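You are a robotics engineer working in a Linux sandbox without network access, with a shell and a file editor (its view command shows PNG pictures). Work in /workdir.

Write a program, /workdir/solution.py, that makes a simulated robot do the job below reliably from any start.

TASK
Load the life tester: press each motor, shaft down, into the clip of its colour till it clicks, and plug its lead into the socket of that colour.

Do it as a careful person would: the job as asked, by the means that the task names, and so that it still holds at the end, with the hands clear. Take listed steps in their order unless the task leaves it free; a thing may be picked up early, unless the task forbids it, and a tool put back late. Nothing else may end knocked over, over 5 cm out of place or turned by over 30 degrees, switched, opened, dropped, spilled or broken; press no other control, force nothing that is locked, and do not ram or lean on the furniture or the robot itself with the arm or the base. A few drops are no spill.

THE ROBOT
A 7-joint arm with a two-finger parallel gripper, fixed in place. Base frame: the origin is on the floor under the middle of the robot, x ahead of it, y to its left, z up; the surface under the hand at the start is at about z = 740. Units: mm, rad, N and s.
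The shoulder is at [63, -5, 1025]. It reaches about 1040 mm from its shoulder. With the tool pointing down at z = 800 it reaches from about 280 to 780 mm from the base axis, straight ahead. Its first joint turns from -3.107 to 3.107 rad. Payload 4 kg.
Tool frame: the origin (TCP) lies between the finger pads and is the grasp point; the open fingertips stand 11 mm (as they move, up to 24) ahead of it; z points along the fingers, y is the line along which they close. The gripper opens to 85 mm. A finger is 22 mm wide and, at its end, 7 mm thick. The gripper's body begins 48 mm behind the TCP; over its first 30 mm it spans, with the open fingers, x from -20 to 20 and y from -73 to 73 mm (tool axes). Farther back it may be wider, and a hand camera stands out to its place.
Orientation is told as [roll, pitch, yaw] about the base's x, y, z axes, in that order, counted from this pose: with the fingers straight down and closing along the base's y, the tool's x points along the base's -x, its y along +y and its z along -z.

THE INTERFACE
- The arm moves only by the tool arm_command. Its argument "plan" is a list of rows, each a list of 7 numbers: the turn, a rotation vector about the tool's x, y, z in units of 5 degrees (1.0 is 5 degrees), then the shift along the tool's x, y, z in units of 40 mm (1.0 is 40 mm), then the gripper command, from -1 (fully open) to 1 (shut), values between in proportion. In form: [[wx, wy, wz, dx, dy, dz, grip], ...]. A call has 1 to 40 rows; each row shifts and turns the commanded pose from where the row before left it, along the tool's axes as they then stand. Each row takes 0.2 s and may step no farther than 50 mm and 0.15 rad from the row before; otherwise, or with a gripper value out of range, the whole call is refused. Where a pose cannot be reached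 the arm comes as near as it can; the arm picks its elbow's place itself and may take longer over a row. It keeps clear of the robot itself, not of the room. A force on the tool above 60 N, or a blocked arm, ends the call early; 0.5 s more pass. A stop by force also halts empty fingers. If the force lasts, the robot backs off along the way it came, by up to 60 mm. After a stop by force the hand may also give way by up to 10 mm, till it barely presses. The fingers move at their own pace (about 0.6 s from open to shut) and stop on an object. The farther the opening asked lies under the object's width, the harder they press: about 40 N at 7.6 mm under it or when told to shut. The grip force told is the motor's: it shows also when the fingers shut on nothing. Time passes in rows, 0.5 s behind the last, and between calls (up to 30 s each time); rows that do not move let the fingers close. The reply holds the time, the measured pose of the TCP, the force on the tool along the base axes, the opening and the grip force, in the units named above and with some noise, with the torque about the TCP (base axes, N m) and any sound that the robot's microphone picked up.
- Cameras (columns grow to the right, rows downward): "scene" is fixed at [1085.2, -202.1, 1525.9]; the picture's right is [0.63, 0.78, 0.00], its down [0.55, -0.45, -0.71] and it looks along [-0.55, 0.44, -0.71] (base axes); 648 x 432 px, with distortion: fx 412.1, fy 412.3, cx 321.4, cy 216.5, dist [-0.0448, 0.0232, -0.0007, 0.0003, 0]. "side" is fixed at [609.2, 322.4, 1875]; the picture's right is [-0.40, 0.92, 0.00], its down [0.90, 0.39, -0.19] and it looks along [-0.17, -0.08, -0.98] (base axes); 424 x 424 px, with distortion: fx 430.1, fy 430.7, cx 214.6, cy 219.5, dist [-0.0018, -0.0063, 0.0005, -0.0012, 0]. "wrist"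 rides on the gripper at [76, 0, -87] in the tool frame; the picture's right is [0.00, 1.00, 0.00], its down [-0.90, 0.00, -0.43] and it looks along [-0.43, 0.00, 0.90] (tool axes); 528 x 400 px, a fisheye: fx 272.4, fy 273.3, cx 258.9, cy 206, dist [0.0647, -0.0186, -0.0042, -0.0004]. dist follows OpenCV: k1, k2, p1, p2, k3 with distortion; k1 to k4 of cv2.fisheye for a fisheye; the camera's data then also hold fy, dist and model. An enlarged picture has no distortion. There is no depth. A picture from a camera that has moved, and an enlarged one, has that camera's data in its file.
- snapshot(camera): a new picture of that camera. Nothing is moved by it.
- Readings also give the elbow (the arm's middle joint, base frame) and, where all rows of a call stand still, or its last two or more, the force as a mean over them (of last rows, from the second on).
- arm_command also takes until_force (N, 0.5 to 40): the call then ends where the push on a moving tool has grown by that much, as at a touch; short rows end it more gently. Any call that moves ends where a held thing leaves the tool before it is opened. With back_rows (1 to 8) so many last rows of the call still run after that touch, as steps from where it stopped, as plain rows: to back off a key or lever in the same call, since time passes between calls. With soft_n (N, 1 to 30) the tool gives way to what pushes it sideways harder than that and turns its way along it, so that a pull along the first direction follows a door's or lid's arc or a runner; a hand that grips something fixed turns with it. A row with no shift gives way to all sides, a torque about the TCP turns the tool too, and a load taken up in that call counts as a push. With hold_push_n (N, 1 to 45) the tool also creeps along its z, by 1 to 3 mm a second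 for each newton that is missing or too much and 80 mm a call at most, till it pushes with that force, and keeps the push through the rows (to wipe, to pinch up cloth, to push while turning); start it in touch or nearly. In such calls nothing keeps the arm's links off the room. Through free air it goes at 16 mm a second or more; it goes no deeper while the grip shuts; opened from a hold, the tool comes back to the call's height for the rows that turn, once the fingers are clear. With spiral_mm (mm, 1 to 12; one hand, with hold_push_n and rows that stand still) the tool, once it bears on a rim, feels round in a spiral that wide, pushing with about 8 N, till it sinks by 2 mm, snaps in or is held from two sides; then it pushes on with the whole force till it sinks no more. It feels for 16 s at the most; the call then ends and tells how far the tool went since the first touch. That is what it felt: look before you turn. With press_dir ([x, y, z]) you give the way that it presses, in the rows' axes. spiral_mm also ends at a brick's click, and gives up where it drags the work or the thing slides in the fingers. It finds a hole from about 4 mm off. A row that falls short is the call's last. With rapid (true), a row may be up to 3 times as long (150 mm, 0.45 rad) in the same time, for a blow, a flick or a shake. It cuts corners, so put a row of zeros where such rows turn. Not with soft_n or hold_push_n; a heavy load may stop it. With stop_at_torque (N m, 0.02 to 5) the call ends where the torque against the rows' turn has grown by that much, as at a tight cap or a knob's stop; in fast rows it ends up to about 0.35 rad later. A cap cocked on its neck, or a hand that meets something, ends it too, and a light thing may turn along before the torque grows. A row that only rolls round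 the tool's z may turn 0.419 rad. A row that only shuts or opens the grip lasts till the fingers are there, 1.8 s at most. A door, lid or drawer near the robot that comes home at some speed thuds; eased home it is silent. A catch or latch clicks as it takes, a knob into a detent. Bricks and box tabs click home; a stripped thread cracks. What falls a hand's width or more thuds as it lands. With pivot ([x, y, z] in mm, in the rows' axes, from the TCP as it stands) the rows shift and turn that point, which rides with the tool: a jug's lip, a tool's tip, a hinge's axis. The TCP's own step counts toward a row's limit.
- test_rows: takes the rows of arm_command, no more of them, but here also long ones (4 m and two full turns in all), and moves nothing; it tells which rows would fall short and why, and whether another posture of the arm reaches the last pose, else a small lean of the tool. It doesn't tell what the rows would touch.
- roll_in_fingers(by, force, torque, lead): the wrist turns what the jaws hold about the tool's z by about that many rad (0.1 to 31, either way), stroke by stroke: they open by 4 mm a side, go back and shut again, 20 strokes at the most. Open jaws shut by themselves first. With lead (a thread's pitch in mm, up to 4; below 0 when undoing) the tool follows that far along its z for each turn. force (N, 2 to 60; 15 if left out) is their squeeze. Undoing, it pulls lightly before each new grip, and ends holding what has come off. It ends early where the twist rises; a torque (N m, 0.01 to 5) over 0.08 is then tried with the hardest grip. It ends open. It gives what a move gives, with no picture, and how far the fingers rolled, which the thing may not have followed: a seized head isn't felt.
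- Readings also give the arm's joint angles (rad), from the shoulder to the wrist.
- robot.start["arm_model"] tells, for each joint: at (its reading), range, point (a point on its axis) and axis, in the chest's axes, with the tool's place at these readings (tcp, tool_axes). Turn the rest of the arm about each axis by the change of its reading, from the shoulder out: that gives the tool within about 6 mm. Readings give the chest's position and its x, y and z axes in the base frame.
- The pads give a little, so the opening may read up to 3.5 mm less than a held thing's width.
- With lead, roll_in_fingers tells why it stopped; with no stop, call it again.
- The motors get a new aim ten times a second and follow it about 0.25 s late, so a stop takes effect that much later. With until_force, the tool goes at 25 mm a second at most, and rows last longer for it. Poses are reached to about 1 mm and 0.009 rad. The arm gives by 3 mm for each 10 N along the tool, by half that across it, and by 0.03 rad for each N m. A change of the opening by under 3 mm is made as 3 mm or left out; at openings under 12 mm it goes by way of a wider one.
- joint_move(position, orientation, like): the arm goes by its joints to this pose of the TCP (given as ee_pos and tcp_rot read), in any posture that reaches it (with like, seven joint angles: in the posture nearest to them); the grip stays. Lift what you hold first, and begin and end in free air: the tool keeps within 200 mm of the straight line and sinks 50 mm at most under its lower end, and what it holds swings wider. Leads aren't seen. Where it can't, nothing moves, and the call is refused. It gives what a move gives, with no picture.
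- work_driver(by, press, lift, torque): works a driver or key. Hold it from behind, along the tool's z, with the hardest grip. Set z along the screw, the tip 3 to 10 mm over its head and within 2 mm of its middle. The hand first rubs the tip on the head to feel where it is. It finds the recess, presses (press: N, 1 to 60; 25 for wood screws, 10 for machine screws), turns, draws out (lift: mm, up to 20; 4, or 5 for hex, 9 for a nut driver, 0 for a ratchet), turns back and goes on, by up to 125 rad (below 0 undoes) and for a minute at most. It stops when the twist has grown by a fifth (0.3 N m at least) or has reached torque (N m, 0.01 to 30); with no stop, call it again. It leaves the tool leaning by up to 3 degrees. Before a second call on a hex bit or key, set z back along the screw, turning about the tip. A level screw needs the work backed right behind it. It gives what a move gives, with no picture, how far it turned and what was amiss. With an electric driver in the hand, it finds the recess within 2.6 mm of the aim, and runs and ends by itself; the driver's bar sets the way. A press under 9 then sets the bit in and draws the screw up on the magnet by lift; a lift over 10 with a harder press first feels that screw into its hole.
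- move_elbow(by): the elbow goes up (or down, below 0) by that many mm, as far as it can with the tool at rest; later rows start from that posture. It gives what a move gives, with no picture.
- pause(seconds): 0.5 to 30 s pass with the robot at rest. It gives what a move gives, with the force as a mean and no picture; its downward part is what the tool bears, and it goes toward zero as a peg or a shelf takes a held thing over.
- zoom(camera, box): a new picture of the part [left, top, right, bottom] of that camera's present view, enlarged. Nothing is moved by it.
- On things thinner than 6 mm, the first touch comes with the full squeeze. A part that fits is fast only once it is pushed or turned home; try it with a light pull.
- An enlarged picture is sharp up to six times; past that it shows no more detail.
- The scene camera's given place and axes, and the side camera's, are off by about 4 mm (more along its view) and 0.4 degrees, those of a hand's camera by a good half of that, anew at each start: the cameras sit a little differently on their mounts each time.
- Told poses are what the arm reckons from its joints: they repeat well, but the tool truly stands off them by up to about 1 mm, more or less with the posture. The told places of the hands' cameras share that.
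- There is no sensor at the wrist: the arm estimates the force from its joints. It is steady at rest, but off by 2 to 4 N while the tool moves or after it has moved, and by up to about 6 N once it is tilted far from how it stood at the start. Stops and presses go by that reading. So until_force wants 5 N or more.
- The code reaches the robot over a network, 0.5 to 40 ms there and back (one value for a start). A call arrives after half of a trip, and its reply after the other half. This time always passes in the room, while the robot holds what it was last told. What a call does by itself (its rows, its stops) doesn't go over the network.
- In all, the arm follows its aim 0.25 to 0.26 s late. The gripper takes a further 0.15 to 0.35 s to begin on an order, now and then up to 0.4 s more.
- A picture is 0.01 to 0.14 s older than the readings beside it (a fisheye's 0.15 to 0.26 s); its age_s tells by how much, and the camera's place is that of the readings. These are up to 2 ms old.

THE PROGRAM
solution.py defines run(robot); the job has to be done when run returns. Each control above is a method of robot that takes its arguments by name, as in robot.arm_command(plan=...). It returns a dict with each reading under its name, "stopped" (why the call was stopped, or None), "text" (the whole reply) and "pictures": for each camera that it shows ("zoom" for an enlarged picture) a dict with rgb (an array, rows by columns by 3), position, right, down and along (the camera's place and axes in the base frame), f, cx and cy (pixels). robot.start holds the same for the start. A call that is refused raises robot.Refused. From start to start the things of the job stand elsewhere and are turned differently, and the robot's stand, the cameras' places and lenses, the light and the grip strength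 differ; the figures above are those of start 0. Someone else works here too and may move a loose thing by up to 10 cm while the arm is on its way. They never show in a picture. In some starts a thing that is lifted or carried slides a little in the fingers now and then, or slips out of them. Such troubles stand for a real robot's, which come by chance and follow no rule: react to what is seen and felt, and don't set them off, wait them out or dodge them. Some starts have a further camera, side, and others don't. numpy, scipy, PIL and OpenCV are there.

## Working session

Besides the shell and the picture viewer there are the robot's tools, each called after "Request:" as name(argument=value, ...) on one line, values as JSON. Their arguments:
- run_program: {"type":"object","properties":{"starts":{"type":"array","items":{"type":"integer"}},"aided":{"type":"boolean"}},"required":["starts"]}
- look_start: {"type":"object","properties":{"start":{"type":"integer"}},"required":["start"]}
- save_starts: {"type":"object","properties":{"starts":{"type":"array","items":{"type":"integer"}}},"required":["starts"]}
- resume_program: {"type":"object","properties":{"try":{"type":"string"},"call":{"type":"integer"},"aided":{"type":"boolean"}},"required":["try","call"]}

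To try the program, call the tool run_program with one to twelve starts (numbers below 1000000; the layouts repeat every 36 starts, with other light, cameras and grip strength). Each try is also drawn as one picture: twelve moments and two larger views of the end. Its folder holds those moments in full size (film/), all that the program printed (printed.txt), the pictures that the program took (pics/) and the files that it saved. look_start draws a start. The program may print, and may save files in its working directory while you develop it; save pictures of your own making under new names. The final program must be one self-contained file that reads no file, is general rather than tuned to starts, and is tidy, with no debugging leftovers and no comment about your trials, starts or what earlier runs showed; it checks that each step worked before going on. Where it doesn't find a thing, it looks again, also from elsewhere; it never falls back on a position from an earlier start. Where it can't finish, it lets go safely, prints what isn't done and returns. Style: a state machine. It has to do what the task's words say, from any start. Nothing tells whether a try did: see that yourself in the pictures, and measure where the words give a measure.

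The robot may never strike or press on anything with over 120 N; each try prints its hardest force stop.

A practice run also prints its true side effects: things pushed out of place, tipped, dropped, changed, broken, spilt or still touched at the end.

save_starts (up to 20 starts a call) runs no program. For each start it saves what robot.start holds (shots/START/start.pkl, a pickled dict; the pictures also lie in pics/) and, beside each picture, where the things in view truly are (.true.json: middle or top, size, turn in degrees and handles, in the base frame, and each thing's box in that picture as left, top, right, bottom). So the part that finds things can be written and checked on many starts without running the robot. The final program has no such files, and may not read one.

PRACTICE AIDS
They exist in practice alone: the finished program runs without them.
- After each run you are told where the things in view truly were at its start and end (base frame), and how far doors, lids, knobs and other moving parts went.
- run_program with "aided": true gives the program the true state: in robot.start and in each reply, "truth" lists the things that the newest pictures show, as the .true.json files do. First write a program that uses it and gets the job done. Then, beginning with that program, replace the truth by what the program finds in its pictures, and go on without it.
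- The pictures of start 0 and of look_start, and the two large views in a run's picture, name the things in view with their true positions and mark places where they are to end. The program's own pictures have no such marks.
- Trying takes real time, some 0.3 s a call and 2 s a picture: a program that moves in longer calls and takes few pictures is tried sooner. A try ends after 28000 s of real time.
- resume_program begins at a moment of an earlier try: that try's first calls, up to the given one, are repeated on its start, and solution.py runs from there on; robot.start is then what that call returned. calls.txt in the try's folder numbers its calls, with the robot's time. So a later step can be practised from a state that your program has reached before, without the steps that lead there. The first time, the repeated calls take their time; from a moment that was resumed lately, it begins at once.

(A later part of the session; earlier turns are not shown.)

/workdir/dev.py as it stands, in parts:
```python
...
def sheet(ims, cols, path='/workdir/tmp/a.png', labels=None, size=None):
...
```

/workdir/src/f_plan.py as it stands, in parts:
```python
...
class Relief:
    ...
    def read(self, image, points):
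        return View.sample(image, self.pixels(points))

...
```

Request:
run_program(starts=[1012,1013,1014,1015,1016,1017,1018,1019,1020,1021,1022,1023])

```text
start 1012: the program ran to its end; ended at 1648 s after 685 calls; force stops 0; side effects: none; picture: runs/049_start1012/film.png
truly, at the start (base frame, mm): motor lead middle [438.0, 146.0, 744.0]; red test motor middle [465.0, 226.0, 752.0], turned 98.0 degrees; red-banded plug middle [466.0, 41.0, 746.0], turned -120.0 degrees; motor lead middle [519.0, -440.0, 745.0]; yellow test motor middle [466.0, -451.0, 752.0], turned -27.0 degrees; yellow-banded plug middle [637.0, -439.0, 746.0], turned -113.0 degrees; motor lead middle [631.0, 120.0, 744.0]; green test motor middle [730.0, 116.0, 752.0], turned 86.0 degrees; green-banded plug middle [645.0, 56.0, 746.0], turned -116.0 degrees; motor lead middle [547.0, -576.0, 746.0]; blue test motor middle [471.0, -557.0, 752.0], turned -46.0 degrees; blue-banded plug middle [637.0, -561.0, 746.0], turned -89.0 degrees; motor lead middle [519.0, 23.0, 743.0]; orange test motor middle [504.0, -51.0, 752.0], turned -158.0 degrees; orange-banded plug middle [540.0, 133.0, 746.0], turned -77.0 degrees; motor lead middle [734.0, -468.0, 745.0]
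truly, at the end (base frame, mm): motor lead middle [557.0, -67.0, 807.0]; red test motor middle [600.0, -45.0, 810.0], turned 27.0 degrees; red-banded plug middle [553.0, -45.0, 767.0], turned 90.0 degrees; motor lead middle [558.0, -63.0, 793.0]; yellow test motor middle [600.0, -107.0, 810.0], turned -28.0 degrees; yellow-banded plug middle [553.0, -107.0, 767.0], turned 90.0 degrees; motor lead middle [555.0, -176.0, 791.0]; green test motor middle [600.0, -169.0, 810.0], turned 0.0 degrees; green-banded plug middle [553.0, -169.0, 767.0], turned -90.0 degrees; motor lead middle [562.0, -249.0, 804.0]; blue test motor middle [600.0, -231.0, 810.0], turned 9.0 degrees; blue-banded plug middle [553.0, -231.0, 767.0], turned -90.0 degrees; motor lead middle [566.0, -324.0, 803.0]; orange test motor middle [600.0, -293.0, 810.0], turned 104.0 degrees; orange-banded plug middle [553.0, -293.0, 767.0], turned 90.0 degrees; motor lead middle [574.0, -382.0, 784.0]
Black: it slipped out of the fingers.
Black: it slipped out of the fingers.
Black: it had to be moved aside again.
Orange: the grip didn't take.
Orange: it slipped out of the fingers.
Black: it had to be moved aside again.
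Green: the grip didn't take.
Green: it slipped out of the fingers.
Green: the grip didn't take.
Green: the motor has come loose.
Yellow: the plug isn't flush in its socket.

start 1013: the program ran to its end; ended at 1409 s after 563 calls; force stops 0; side effects: none; picture: runs/049_start1013/film.png
truly, at the start (base frame, mm): motor lead middle [445.0, 115.0, 744.0]; red test motor middle [421.0, 9.0, 752.0], turned -41.0 degrees; red-banded plug middle [518.0, 177.0, 746.0], turned -67.0 degrees; motor lead middle [564.0, -406.0, 745.0]; yellow test motor middle [518.0, -471.0, 752.0], turned -138.0 degrees; yellow-banded plug middle [632.0, -322.0, 746.0], turned -93.0 degrees; motor lead middle [444.0, 281.0, 762.0]; green test motor middle [423.0, 364.0, 754.0], turned 148.0 degrees; green-banded plug middle [413.0, 165.0, 748.0], turned -87.0 degrees; motor lead middle [573.0, -422.0, 744.0]; blue test motor middle [518.0, -418.0, 752.0], turned 15.0 degrees; blue-banded plug middle [687.0, -414.0, 746.0], turned -60.0 degrees; motor lead middle [569.0, 331.0, 745.0]; orange test motor middle [519.0, 330.0, 752.0], turned -10.0 degrees; orange-banded plug middle [687.0, 337.0, 746.0], turned -77.0 degrees; motor lead middle [563.0, -362.0, 744.0]
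truly, at the end (base frame, mm): motor lead middle [604.0, 118.0, 791.0]; red test motor middle [650.0, 105.0, 810.0], turned 14.0 degrees; red-banded plug middle [603.0, 105.0, 767.0], turned -90.0 degrees; motor lead middle [607.0, 72.0, 797.0]; yellow test motor middle [650.0, 43.0, 810.0], turned -34.0 degrees; yellow-banded plug middle [603.0, 43.0, 767.0], turned 90.0 degrees; motor lead middle [601.0, 13.0, 808.0]; green test motor middle [650.0, -19.0, 810.0], turned -84.0 degrees; green-banded plug middle [603.0, -19.0, 767.0], turned -90.0 degrees; motor lead middle [611.0, -51.0, 794.0]; blue test motor middle [650.0, -81.0, 810.0], turned -52.0 degrees; blue-banded plug middle [603.0, -81.0, 767.0], turned 90.0 degrees; motor lead middle [601.0, -114.0, 792.0]; orange test motor middle [650.0, -143.0, 810.0], turned -19.0 degrees; orange-banded plug middle [603.0, -143.0, 767.0], turned 90.0 degrees; motor lead middle [602.0, -223.0, 786.0]
Yellow: it had to be moved aside again.
Green: it had to be moved aside again.
Blue: it slipped out of the fingers.

start 1014: the program ran to its end; ended at 1407 s after 618 calls; force stops 0; side effects: none; picture: runs/049_start1014/film.png
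truly, at the start (base frame, mm): motor lead middle [607.0, 32.0, 744.0]; red test motor middle [478.0, 22.0, 752.0], turned -66.0 degrees; red-banded plug middle [730.0, 19.0, 746.0], turned -125.0 degrees; motor lead middle [488.0, -451.0, 745.0]; yellow test motor middle [467.0, -392.0, 753.0], turned 88.0 degrees; yellow-banded plug middle [581.0, -513.0, 746.0], turned -76.0 degrees; motor lead middle [492.0, 0.0, 745.0]; green test motor middle [455.0, -32.0, 752.0], turned 111.0 degrees; green-banded plug middle [607.0, 16.0, 746.0], turned -115.0 degrees; motor lead middle [629.0, -638.0, 747.0]; blue test motor middle [690.0, -687.0, 752.0], turned 38.0 degrees; blue-banded plug middle [645.0, -696.0, 746.0], turned -119.0 degrees; motor lead middle [644.0, 66.0, 746.0]; orange test motor middle [633.0, -50.0, 752.0], turned -19.0 degrees; orange-banded plug middle [720.0, 110.0, 746.0], turned -102.0 degrees; motor lead middle [519.0, -605.0, 751.0]
truly, at the end (base frame, mm): motor lead middle [540.0, -168.0, 803.0]; red test motor middle [600.0, -145.0, 810.0], turned 32.0 degrees; red-banded plug middle [553.0, -145.0, 767.0], turned -90.0 degrees; motor lead middle [547.0, -193.0, 786.0]; yellow test motor middle [600.0, -207.0, 810.0], turned 44.0 degrees; yellow-banded plug middle [553.0, -207.0, 767.0], turned 90.0 degrees; motor lead middle [550.0, -287.0, 801.0]; green test motor middle [600.0, -269.0, 810.0], turned -4.0 degrees; green-banded plug middle [553.0, -269.0, 767.0], turned -90.0 degrees; motor lead middle [562.0, -358.0, 800.0]; blue test motor middle [600.0, -331.0, 810.0], turned -143.0 degrees; blue-banded plug middle [553.0, -331.0, 767.0], turned 90.0 degrees; motor lead middle [550.0, -415.0, 791.0]; orange test motor middle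 [600.0, -393.0, 810.0], turned 5.0 degrees; orange-banded plug middle [553.0, -393.0, 767.0], turned -90.0 degrees; motor lead middle [569.0, -484.0, 805.0]
Black: it had to be moved aside again.
Green: it slipped out of the fingers.
Green: it slipped out of the fingers.
Green: it slipped out of the fingers.

start 1015: the program ran to its end; ended at 1403 s after 594 calls; force stops 0; side effects: none; picture: runs/049_start1015/film.png
truly, at the start (base frame, mm): motor lead middle [520.0, 149.0, 743.0]; red test motor middle [473.0, 133.0, 752.0], turned -10.0 degrees; red-banded plug middle [628.0, 131.0, 746.0], turned -100.0 degrees; motor lead middle [543.0, -447.0, 752.0]; yellow test motor middle [469.0, -435.0, 752.0], turned 118.0 degrees; yellow-banded plug middle [637.0, -438.0, 746.0], turned -113.0 degrees; motor lead middle [514.0, 85.0, 745.0]; green test motor middle [455.0, 72.0, 752.0], turned 83.0 degrees; green-banded plug middle [637.0, 71.0, 746.0], turned -108.0 degrees; motor lead middle [615.0, -642.0, 768.0]; blue test motor middle [579.0, -689.0, 752.0], turned -59.0 degrees; blue-banded plug middle [665.0, -609.0, 746.0], turned -105.0 degrees; motor lead middle [377.0, 76.0, 756.0]; orange test motor middle [354.0, 156.0, 754.0], turned 158.0 degrees; orange-banded plug middle [389.0, -40.0, 747.0], turned -158.0 degrees; motor lead middle [444.0, -554.0, 755.0]
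truly, at the end (base frame, mm): motor lead middle [558.0, -36.0, 800.0]; red test motor middle [600.0, -45.0, 810.0], turned 113.0 degrees; red-banded plug middle [553.0, -45.0, 767.0], turned -90.0 degrees; motor lead middle [565.0, -109.0, 802.0]; yellow test motor middle [600.0, -107.0, 810.0], turned -25.0 degrees; yellow-banded plug middle [553.0, -107.0, 767.0], turned -90.0 degrees; motor lead middle [556.0, -194.0, 809.0]; green test motor middle [600.0, -169.0, 810.0], turned -17.0 degrees; green-banded plug middle [553.0, -169.0, 767.0], turned 90.0 degrees; motor lead middle [552.0, -245.0, 787.0]; blue test motor middle [600.0, -231.0, 810.0], turned 1.0 degrees; blue-banded plug middle [553.0, -231.0, 767.0], turned -90.0 degrees; motor lead middle [564.0, -300.0, 802.0]; orange test motor middle [600.0, -293.0, 810.0], turned -55.0 degrees; orange-banded plug middle [553.0, -293.0, 767.0], turned -90.0 degrees; motor lead middle [557.0, -355.0, 789.0]
Black: the carry was given up.
Orange: it slipped out of the fingers.
Blue: the carry was given up.
Red: it slipped out of the fingers.

start 1016: the program ran to its end; ended at 1553 s after 625 calls; force stops 0; side effects: none; picture: runs/049_start1016/film.png
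truly, at the start (base frame, mm): motor lead middle [283.0, -87.0, 713.0]; red test motor middle [384.0, -98.0, 752.0], turned -73.0 degrees; red-banded plug middle [252.0, -82.0, 610.0], turned -147.0 degrees; motor lead middle [547.0, -559.0, 749.0]; yellow test motor middle [472.0, -541.0, 752.0], turned -74.0 degrees; yellow-banded plug middle [637.0, -539.0, 746.0], turned -110.0 degrees; motor lead middle [535.0, -27.0, 744.0]; green test motor middle [472.0, -31.0, 752.0], turned -73.0 degrees; green-banded plug middle [637.0, -32.0, 746.0], turned -82.0 degrees; motor lead middle [673.0, -521.0, 746.0]; blue test motor middle [718.0, -494.0, 752.0], turned -64.0 degrees; blue-banded plug middle [656.0, -587.0, 746.0], turned -107.0 degrees; motor lead middle [513.0, 90.0, 744.0]; orange test motor middle [458.0, 84.0, 752.0], turned -63.0 degrees; orange-banded plug middle [637.0, 89.0, 746.0], turned -94.0 degrees; motor lead middle [419.0, -480.0, 744.0]
truly, at the end (base frame, mm): motor lead middle [549.0, -113.0, 802.0]; red test motor middle [600.0, -145.0, 810.0], turned -39.0 degrees; red-banded plug middle [553.0, -145.0, 767.0], turned -90.0 degrees; motor lead middle [560.0, -215.0, 801.0]; yellow test motor middle [600.0, -207.0, 810.0], turned 10.0 degrees; yellow-banded plug middle [553.0, -207.0, 767.0], turned -90.0 degrees; motor lead middle [568.0, -289.0, 806.0]; green test motor middle [600.0, -269.0, 810.0], turned 59.0 degrees; green-banded plug middle [553.0, -269.0, 767.0], turned -90.0 degrees; motor lead middle [547.0, -354.0, 803.0]; blue test motor middle [600.0, -331.0, 810.0], turned -33.0 degrees; blue-banded plug middle [553.0, -331.0, 767.0], turned -90.0 degrees; motor lead middle [550.0, -409.0, 791.0]; orange test motor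 middle [600.0, -393.0, 810.0], turned 18.0 degrees; orange-banded plug middle [553.0, -393.0, 767.0], turned 90.0 degrees; motor lead middle [544.0, -478.0, 809.0]
Green: the carry was given up.
Green: the grip didn't take.
Green: the grip didn't take.
Yellow: it slipped out of the fingers.
Green: it had to be moved aside again.

start 1017: the program ran to its end; ended at 1127 s after 479 calls; force stops 0; side effects: none; picture: runs/049_start1017/film.png
truly, at the start (base frame, mm): motor lead middle [709.0, 306.0, 747.0]; red test motor middle [786.0, 341.0, 752.0], turned 3.0 degrees; red-banded plug middle [689.0, 359.0, 746.0], turned -69.0 degrees; motor lead middle [715.0, -73.0, 752.0]; yellow test motor middle [658.0, -117.0, 752.0], turned 51.0 degrees; yellow-banded plug middle [815.0, -9.0, 747.0], turned 50.0 degrees; motor lead middle [521.0, 362.0, 744.0]; green test motor middle [468.0, 362.0, 753.0], turned 13.0 degrees; green-banded plug middle [637.0, 368.0, 746.0], turned -80.0 degrees; motor lead middle [520.0, -231.0, 745.0]; blue test motor middle [458.0, -255.0, 752.0], turned 58.0 degrees; blue-banded plug middle [638.0, -257.0, 746.0], turned -127.0 degrees; motor lead middle [708.0, 449.0, 748.0]; orange test motor middle [789.0, 438.0, 752.0], turned -78.0 degrees; orange-banded plug middle [708.0, 396.0, 746.0], turned -96.0 degrees; motor lead middle [654.0, -208.0, 745.0]
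truly, at the end (base frame, mm): motor lead middle [557.0, 262.0, 787.0]; red test motor middle [600.0, 255.0, 810.0], turned -6.0 degrees; red-banded plug middle [553.0, 255.0, 767.0], turned -90.0 degrees; motor lead middle [562.0, 222.0, 798.0]; yellow test motor middle [600.0, 193.0, 810.0], turned 9.0 degrees; yellow-banded plug middle [553.0, 193.0, 767.0], turned -90.0 degrees; motor lead middle [553.0, 163.0, 793.0]; green test motor middle [600.0, 131.0, 810.0], turned 15.0 degrees; green-banded plug middle [553.0, 131.0, 767.0], turned 90.0 degrees; motor lead middle [553.0, 90.0, 789.0]; blue test motor middle [600.0, 69.0, 810.0], turned 22.0 degrees; blue-banded plug middle [553.0, 69.0, 767.0], turned -90.0 degrees; motor lead middle [559.0, 38.0, 795.0]; orange test motor middle [600.0, 7.0, 810.0], turned -35.0 degrees; orange-banded plug middle [553.0, 7.0, 767.0], turned -90.0 degrees; motor lead middle [556.0, -24.0, 800.0]
Black: the grip didn't take.

start 1018: the program ran to its end; ended at 1286 s after 574 calls; force stops 0; side effects: none; picture: runs/049_start1018/film.png
truly, at the start (base frame, mm): motor lead middle [438.0, 462.0, 745.0]; red test motor middle [492.0, 417.0, 752.0], turned -172.0 degrees; red-banded plug middle [406.0, 568.0, 746.0], turned -45.0 degrees; motor lead middle [757.0, 111.0, 743.0]; yellow test motor middle [706.0, 79.0, 752.0], turned 162.0 degrees; yellow-banded plug middle [833.0, 208.0, 746.0], turned -38.0 degrees; motor lead middle [393.0, 476.0, 743.0]; green test motor middle [343.0, 441.0, 752.0], turned 142.0 degrees; green-banded plug middle [474.0, 568.0, 746.0], turned -22.0 degrees; motor lead middle [833.0, 42.0, 745.0]; blue test motor middle [805.0, -1.0, 752.0], turned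 29.0 degrees; blue-banded plug middle [917.0, 126.0, 746.0], turned -62.0 degrees; motor lead middle [344.0, 390.0, 751.0]; orange test motor middle [379.0, 266.0, 752.0], turned 15.0 degrees; orange-banded plug middle [309.0, 499.0, 746.0], turned -44.0 degrees; motor lead middle [762.0, 122.0, 747.0]
truly, at the end (base frame, mm): motor lead middle [472.0, 458.0, 790.0]; red test motor middle [527.0, 463.0, 810.0], turned 40.0 degrees; red-banded plug middle [494.0, 430.0, 767.0], turned 135.0 degrees; motor lead middle [552.0, 371.0, 788.0]; yellow test motor middle [571.0, 419.0, 810.0], turned 54.0 degrees; yellow-banded plug middle [538.0, 386.0, 767.0], turned -45.0 degrees; motor lead middle [602.0, 320.0, 794.0]; green test motor middle [615.0, 375.0, 810.0], turned 65.0 degrees; green-banded plug middle [582.0, 342.0, 767.0], turned 135.0 degrees; motor lead middle [634.0, 285.0, 791.0]; blue test motor middle [658.0, 331.0, 810.0], turned 32.0 degrees; blue-banded plug middle [626.0, 298.0, 767.0], turned 135.0 degrees; motor lead middle [683.0, 235.0, 793.0]; orange test motor middle [702.0, 288.0, 810.0], turned 54.0 degrees; orange-banded plug middle [669.0, 255.0, 767.0], turned -45.0 degrees; motor lead middle [728.0, 211.0, 802.0]
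Red: the grip didn't take.
Yellow: the carry was given up.

start 1019: the program ran to its end; ended at 1754 s after 710 calls; force stops 0; side effects: none; picture: runs/049_start1019/film.png
truly, at the start (base frame, mm): motor lead middle [505.0, -6.0, 746.0]; red test motor middle [422.0, 29.0, 752.0], turned -74.0 degrees; red-banded plug middle [587.0, 26.0, 746.0], turned -62.0 degrees; motor lead middle [467.0, -460.0, 745.0]; yellow test motor middle [431.0, -418.0, 752.0], turned 31.0 degrees; yellow-banded plug middle [542.0, -548.0, 746.0], turned -101.0 degrees; motor lead middle [317.0, -14.0, 758.0]; green test motor middle [358.0, -100.0, 752.0], turned -84.0 degrees; green-banded plug middle [280.0, 97.0, 748.0], turned 115.0 degrees; motor lead middle [473.0, -670.0, 744.0]; blue test motor middle [419.0, -667.0, 752.0], turned 28.0 degrees; blue-banded plug middle [587.0, -663.0, 746.0], turned -71.0 degrees; motor lead middle [376.0, -25.0, 744.0]; orange test motor middle [366.0, -155.0, 752.0], turned -7.0 degrees; orange-banded plug middle [387.0, 87.0, 746.0], turned -61.0 degrees; motor lead middle [477.0, -615.0, 751.0]
truly, at the end (base frame, mm): motor lead middle [511.0, -116.0, 796.0]; red test motor middle [550.0, -145.0, 810.0], turned 11.0 degrees; red-banded plug middle [503.0, -145.0, 767.0], turned -90.0 degrees; motor lead middle [493.0, -219.0, 822.0]; yellow test motor middle [550.0, -207.0, 810.0], turned 24.0 degrees; yellow-banded plug middle [503.0, -207.0, 767.0], turned -90.0 degrees; motor lead middle [510.0, -283.0, 802.0]; green test motor middle [550.0, -269.0, 810.0], turned -57.0 degrees; green-banded plug middle [503.0, -269.0, 767.0], turned -90.0 degrees; motor lead middle [500.0, -339.0, 792.0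]; blue test motor middle [550.0, -331.0, 810.0], turned -3.0 degrees; blue-banded plug middle [503.0, -331.0, 767.0], turned 90.0 degrees; motor lead middle [509.0, -387.0, 790.0]; orange test motor middle [550.0, -393.0, 810.0], turned -39.0 degrees; orange-banded plug middle [503.0, -393.0, 767.0], turned -90.0 degrees; motor lead middle [519.0, -472.0, 810.0]
Black: the carry was given up.
Black: the grip didn't take.
Black: the grip didn't take.
Black: the grip didn't take.
Black: the grip didn't take.
Black: the grip didn't take.
Black: the grip didn't take.

start 1020: the program ran to its end; ended at 1367 s after 552 calls; force stops 0; side effects: none; picture: runs/049_start1020/film.png
truly, at the start (base frame, mm): motor lead middle [481.0, -15.0, 747.0]; red test motor middle [415.0, -13.0, 752.0], turned 7.0 degrees; red-banded plug middle [588.0, -23.0, 746.0], turned -79.0 degrees; motor lead middle [491.0, -601.0, 749.0]; yellow test motor middle [477.0, -540.0, 752.0], turned 26.0 degrees; yellow-banded plug middle [574.0, -573.0, 746.0], turned -68.0 degrees; motor lead middle [383.0, -136.0, 750.0]; green test motor middle [382.0, -209.0, 752.0], turned -132.0 degrees; green-banded plug middle [459.0, -92.0, 746.0], turned -75.0 degrees; motor lead middle [464.0, -703.0, 745.0]; blue test motor middle [406.0, -709.0, 752.0], turned 91.0 degrees; blue-banded plug middle [587.0, -710.0, 746.0], turned -103.0 degrees; motor lead middle [613.0, -55.0, 747.0]; orange test motor middle [635.0, -110.0, 753.0], turned -112.0 degrees; orange-banded plug middle [644.0, -4.0, 746.0], turned -107.0 degrees; motor lead middle [450.0, -643.0, 746.0]
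truly, at the end (base frame, mm): motor lead middle [511.0, -207.0, 804.0]; red test motor middle [550.0, -195.0, 810.0], turned 16.0 degrees; red-banded plug middle [503.0, -195.0, 767.0], turned -90.0 degrees; motor lead middle [519.0, -254.0, 803.0]; yellow test motor middle [550.0, -257.0, 810.0], turned -56.0 degrees; yellow-banded plug middle [503.0, -257.0, 767.0], turned -90.0 degrees; motor lead middle [502.0, -336.0, 815.0]; green test motor middle [550.0, -319.0, 810.0], turned -53.0 degrees; green-banded plug middle [503.0, -319.0, 767.0], turned -90.0 degrees; motor lead middle [500.0, -394.0, 791.0]; blue test motor middle [550.0, -381.0, 810.0], turned 19.0 degrees; blue-banded plug middle [503.0, -381.0, 767.0], turned -90.0 degrees; motor lead middle [506.0, -449.0, 784.0]; orange test motor middle [550.0, -443.0, 810.0], turned 5.0 degrees; orange-banded plug middle [503.0, -443.0, 767.0], turned 90.0 degrees; motor lead middle [511.0, -511.0, 798.0]
Black: it had to be moved aside again.

start 1021: the program ran to its end; ended at 1321 s after 568 calls; force stops 0; side effects: none; picture: runs/049_start1021/film.png
truly, at the start (base frame, mm): motor lead middle [474.0, 120.0, 744.0]; red test motor middle [420.0, 123.0, 752.0], turned 30.0 degrees; red-banded plug middle [587.0, 126.0, 746.0], turned -68.0 degrees; motor lead middle [472.0, -436.0, 744.0]; yellow test motor middle [423.0, -435.0, 752.0], turned -18.0 degrees; yellow-banded plug middle [587.0, -441.0, 746.0], turned -91.0 degrees; motor lead middle [577.0, 175.0, 752.0]; green test motor middle [641.0, 217.0, 752.0], turned 168.0 degrees; green-banded plug middle [526.0, 91.0, 746.0], turned -110.0 degrees; motor lead middle [499.0, -575.0, 745.0]; blue test motor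 middle [421.0, -557.0, 752.0], turned -48.0 degrees; blue-banded plug middle [587.0, -560.0, 746.0], turned -97.0 degrees; motor lead middle [528.0, 114.0, 750.0]; orange test motor middle [451.0, 189.0, 752.0], turned 60.0 degrees; orange-banded plug middle [634.0, 68.0, 746.0], turned -103.0 degrees; motor lead middle [577.0, -494.0, 744.0]
truly, at the end (base frame, mm): motor lead middle [508.0, -10.0, 798.0]; red test motor middle [550.0, -45.0, 810.0], turned -2.0 degrees; red-banded plug middle [503.0, -45.0, 767.0], turned -90.0 degrees; motor lead middle [497.0, -95.0, 816.0]; yellow test motor middle [550.0, -107.0, 810.0], turned 13.0 degrees; yellow-banded plug middle [503.0, -107.0, 767.0], turned -90.0 degrees; motor lead middle [497.0, -147.0, 796.0]; green test motor middle [550.0, -169.0, 810.0], turned 103.0 degrees; green-banded plug middle [503.0, -169.0, 767.0], turned 90.0 degrees; motor lead middle [504.0, -240.0, 798.0]; blue test motor middle [550.0, -231.0, 810.0], turned 12.0 degrees; blue-banded plug middle [503.0, -231.0, 767.0], turned -90.0 degrees; motor lead middle [510.0, -303.0, 800.0]; orange test motor middle [550.0, -293.0, 810.0], turned -12.0 degrees; orange-banded plug middle [503.0, -293.0, 767.0], turned -90.0 degrees; motor lead middle [507.0, -370.0, 799.0]
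Green: it had to be moved aside again.
Green: it slipped out of the fingers.
Green: the grip didn't take.
Red: it slipped out of the fingers.

start 1022: the program ran to its end; ended at 1849 s after 846 calls; force stops 0; side effects: none; picture: runs/049_start1022/film.png
truly, at the start (base frame, mm): motor lead middle [555.0, 102.0, 747.0]; red test motor middle [471.0, 133.0, 752.0], turned 102.0 degrees; red-banded plug middle [637.0, 129.0, 746.0], turned -93.0 degrees; motor lead middle [458.0, -320.0, 744.0]; yellow test motor middle [431.0, -215.0, 752.0], turned -70.0 degrees; yellow-banded plug middle [531.0, -409.0, 746.0], turned -79.0 degrees; motor lead middle [522.0, 81.0, 746.0]; green test motor middle [461.0, 77.0, 752.0], turned 36.0 degrees; green-banded plug middle [637.0, 67.0, 746.0], turned -73.0 degrees; motor lead middle [515.0, -563.0, 749.0]; blue test motor middle [459.0, -569.0, 752.0], turned -47.0 degrees; blue-banded plug middle [636.0, -562.0, 746.0], turned -83.0 degrees; motor lead middle [522.0, 217.0, 746.0]; orange test motor middle [462.0, 197.0, 752.0], turned 32.0 degrees; orange-banded plug middle [637.0, 192.0, 746.0], turned -113.0 degrees; motor lead middle [719.0, -452.0, 743.0]
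truly, at the end (base frame, mm): motor lead middle [565.0, -45.0, 806.0]; red test motor middle [600.0, -45.0, 810.0], turned -22.0 degrees; red-banded plug middle [553.0, -45.0, 768.0], turned -90.0 degrees; motor lead middle [558.0, -71.0, 782.0]; yellow test motor middle [600.0, -107.0, 810.0], turned -20.0 degrees; yellow-banded plug middle [553.0, -107.0, 766.0], turned -90.0 degrees; motor lead middle [562.0, -175.0, 804.0]; green test motor middle [600.0, -169.0, 810.0], turned -4.0 degrees; green-banded plug middle [553.0, -169.0, 767.0], turned -90.0 degrees; motor lead middle [553.0, -244.0, 791.0]; blue test motor middle [600.0, -231.0, 810.0], turned -1.0 degrees; blue-banded plug middle [553.0, -231.0, 767.0], turned 90.0 degrees; motor lead middle [554.0, -304.0, 808.0]; orange test motor middle [600.0, -293.0, 810.0], turned 15.0 degrees; orange-banded plug middle [553.0, -293.0, 767.0], turned -90.0 degrees; motor lead middle [550.0, -370.0, 808.0]
Orange: the plug isn't to be seen.
Red: the plug isn't flush in its socket.
Red: the plug isn't flush in its socket.
Yellow: the plug isn't flush in its socket.
Yellow: the plug isn't flush in its socket.
Red: the plug isn't flush in its socket.
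Yellow: the plug isn't flush in its socket.
The yellow plug is in its socket, but doesn't sit flush.

start 1023: the program ran to its end; ended at 1261 s after 543 calls; force stops 0; side effects: none; picture: runs/049_start1023/film.png
truly, at the start (base frame, mm): motor lead middle [829.0, -220.0, 752.0]; red test motor middle [851.0, -260.0, 752.0], turned -21.0 degrees; red-banded plug middle [832.0, -186.0, 746.0], turned -130.0 degrees; motor lead middle [483.0, -551.0, 745.0]; yellow test motor middle [396.0, -587.0, 752.0], turned -150.0 degrees; yellow-banded plug middle [567.0, -511.0, 746.0], turned -163.0 degrees; motor lead middle [738.0, -82.0, 746.0]; green test motor middle [845.0, -89.0, 752.0], turned 149.0 degrees; green-banded plug middle [651.0, -79.0, 746.0], turned -169.0 degrees; motor lead middle [268.0, -526.0, 744.0]; blue test motor middle [219.0, -448.0, 752.0], turned -126.0 degrees; blue-banded plug middle [339.0, -563.0, 746.0], turned -165.0 degrees; motor lead middle [777.0, 43.0, 744.0]; orange test motor middle [739.0, 83.0, 752.0], turned -57.0 degrees; orange-banded plug middle [865.0, -36.0, 746.0], turned -115.0 degrees; motor lead middle [270.0, -524.0, 751.0]
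truly, at the end (base frame, mm): motor lead middle [667.0, -118.0, 802.0]; red test motor middle [675.0, -173.0, 810.0], turned -54.0 degrees; red-banded plug middle [642.0, -140.0, 767.0], turned 45.0 degrees; motor lead middle [601.0, -191.0, 788.0]; yellow test motor middle [631.0, -217.0, 810.0], turned 14.0 degrees; yellow-banded plug middle [599.0, -184.0, 767.0], turned 45.0 degrees; motor lead middle [574.0, -204.0, 796.0]; green test motor middle [588.0, -261.0, 810.0], turned -35.0 degrees; green-banded plug middle [555.0, -228.0, 767.0], turned -135.0 degrees; motor lead middle [533.0, -254.0, 797.0]; blue test motor middle [544.0, -305.0, 810.0], turned -95.0 degrees; blue-banded plug middle [511.0, -272.0, 767.0], turned -135.0 degrees; motor lead middle [490.0, -292.0, 793.0]; orange test motor middle [500.0, -349.0, 810.0], turned -43.0 degrees; orange-banded plug middle [467.0, -316.0, 767.0], turned 45.0 degrees; motor lead middle [428.0, -391.0, 797.0]
Orange: it slipped out of the fingers.
```

```bash
cd /workdir && cmp solution.py final_v2.py && echo same && ls runs | tail -15 && cat q.py && ls runs/049_start1012/pics | tail -14
```

```text
same
046_start1006
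047_start1006
048_start1006
049_start1012
049_start1013
049_start1014
049_start1015
049_start1016
049_start1017
049_start1018
049_start1019
049_start1020
049_start1021
049_start1022
049_start1023
# q.py RUN SIZE COLS i j k ... : pictures by index (negative from the end), or a:b:step
import sys,glob,numpy as np,cv2
from PIL import Image
exec(open('dev.py').read())
F=sorted(glob.glob(f'runs/{sys.argv[1]}/pics/*.png'),key=lambda f:int(os.path.basename(f).split('_')[0]))
ix=[]
for a in sys.argv[4:]: ix+=list(range(*map(int,a.split(':')))) if ':' in a else [int(a)]
sheet([(255*(np.array(Image.open(F[i]).convert('RGB'))/255)**0.75).astype(np.uint8) for i in ix],int(sys.argv[3]),labels=[f'{i} {os.path.basename(F[i])[:4]}' for i in ix],size=int(sys.argv[2]))
print(len(F))
700_zoom.json
700_zoom.png
729_zoom.json
729_zoom.png
732_zoom.json
732_zoom.png
735_zoom.json
735_zoom.png
738_zoom.json
738_zoom.png
741_zoom.json
741_zoom.png
744_zoom.json
744_zoom.png
```

```bash
cd /workdir && cat > qq.py <<'E'
import sys,glob,os,numpy as np,cv2
from PIL import Image
exec(open('dev.py').read())
ims=[];labs=[]
for r in sys.argv[2:]:
    F=sorted(glob.glob(f'runs/{r}/pics/*.png'),key=lambda f:int(os.path.basename(f).split('_')[0]))
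    for i in range(-6,0):
        ims.append((255*(np.array(Image.open(F[i]).convert('RGB'))/255)**0.75).astype(np.uint8)); labs.append(f'{r[-4:]} {i}')
sheet(ims,6,labels=labs,size=int(sys.argv[1]))
E
python qq.py 300 049_start1012 049_start1013 049_start1014 049_start1015; ls runs/049_start1012 runs/049_start1012/film
```

```text
runs/049_start1012:
calls.txt
film
film.png
pics
printed.txt
solution.py

runs/049_start1012/film:
00_0s.png
01_49s.png
02_104s.png
03_165s.png
04_263s.png
05_377s.png
06_586s.png
07_802s.png
08_993s.png
09_1162s.png
10_1444s.png
11_1648s.png
```

View /workdir/tmp/a.png

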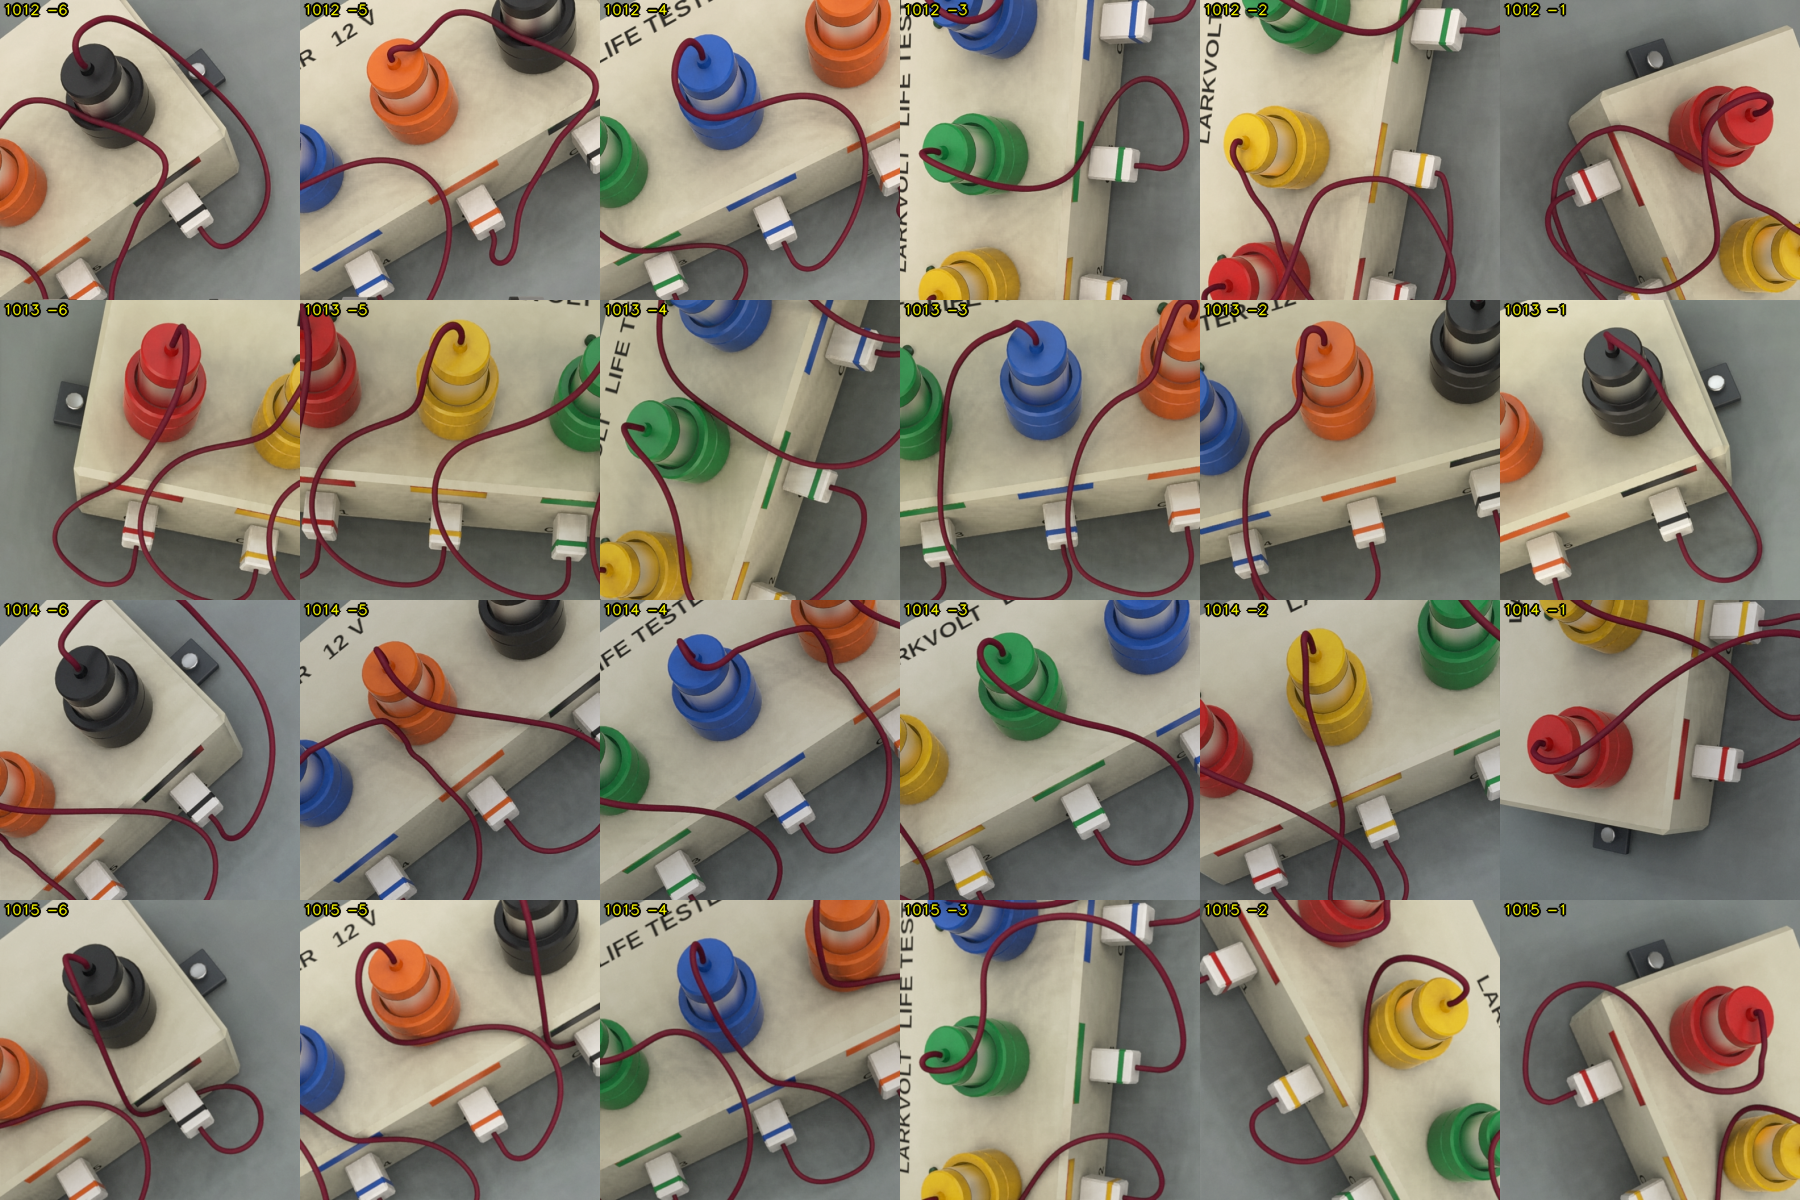

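```bash
cd /workdir && python qq.py 300 049_start1016 049_start1017 049_start1018 049_start1019; cp tmp/a.png tmp/b1.png; python qq.py 300 049_start1020 049_start1021 049_start1022 049_start1023; cp tmp/a.png tmp/b2.png
```

```text
(no output)
```

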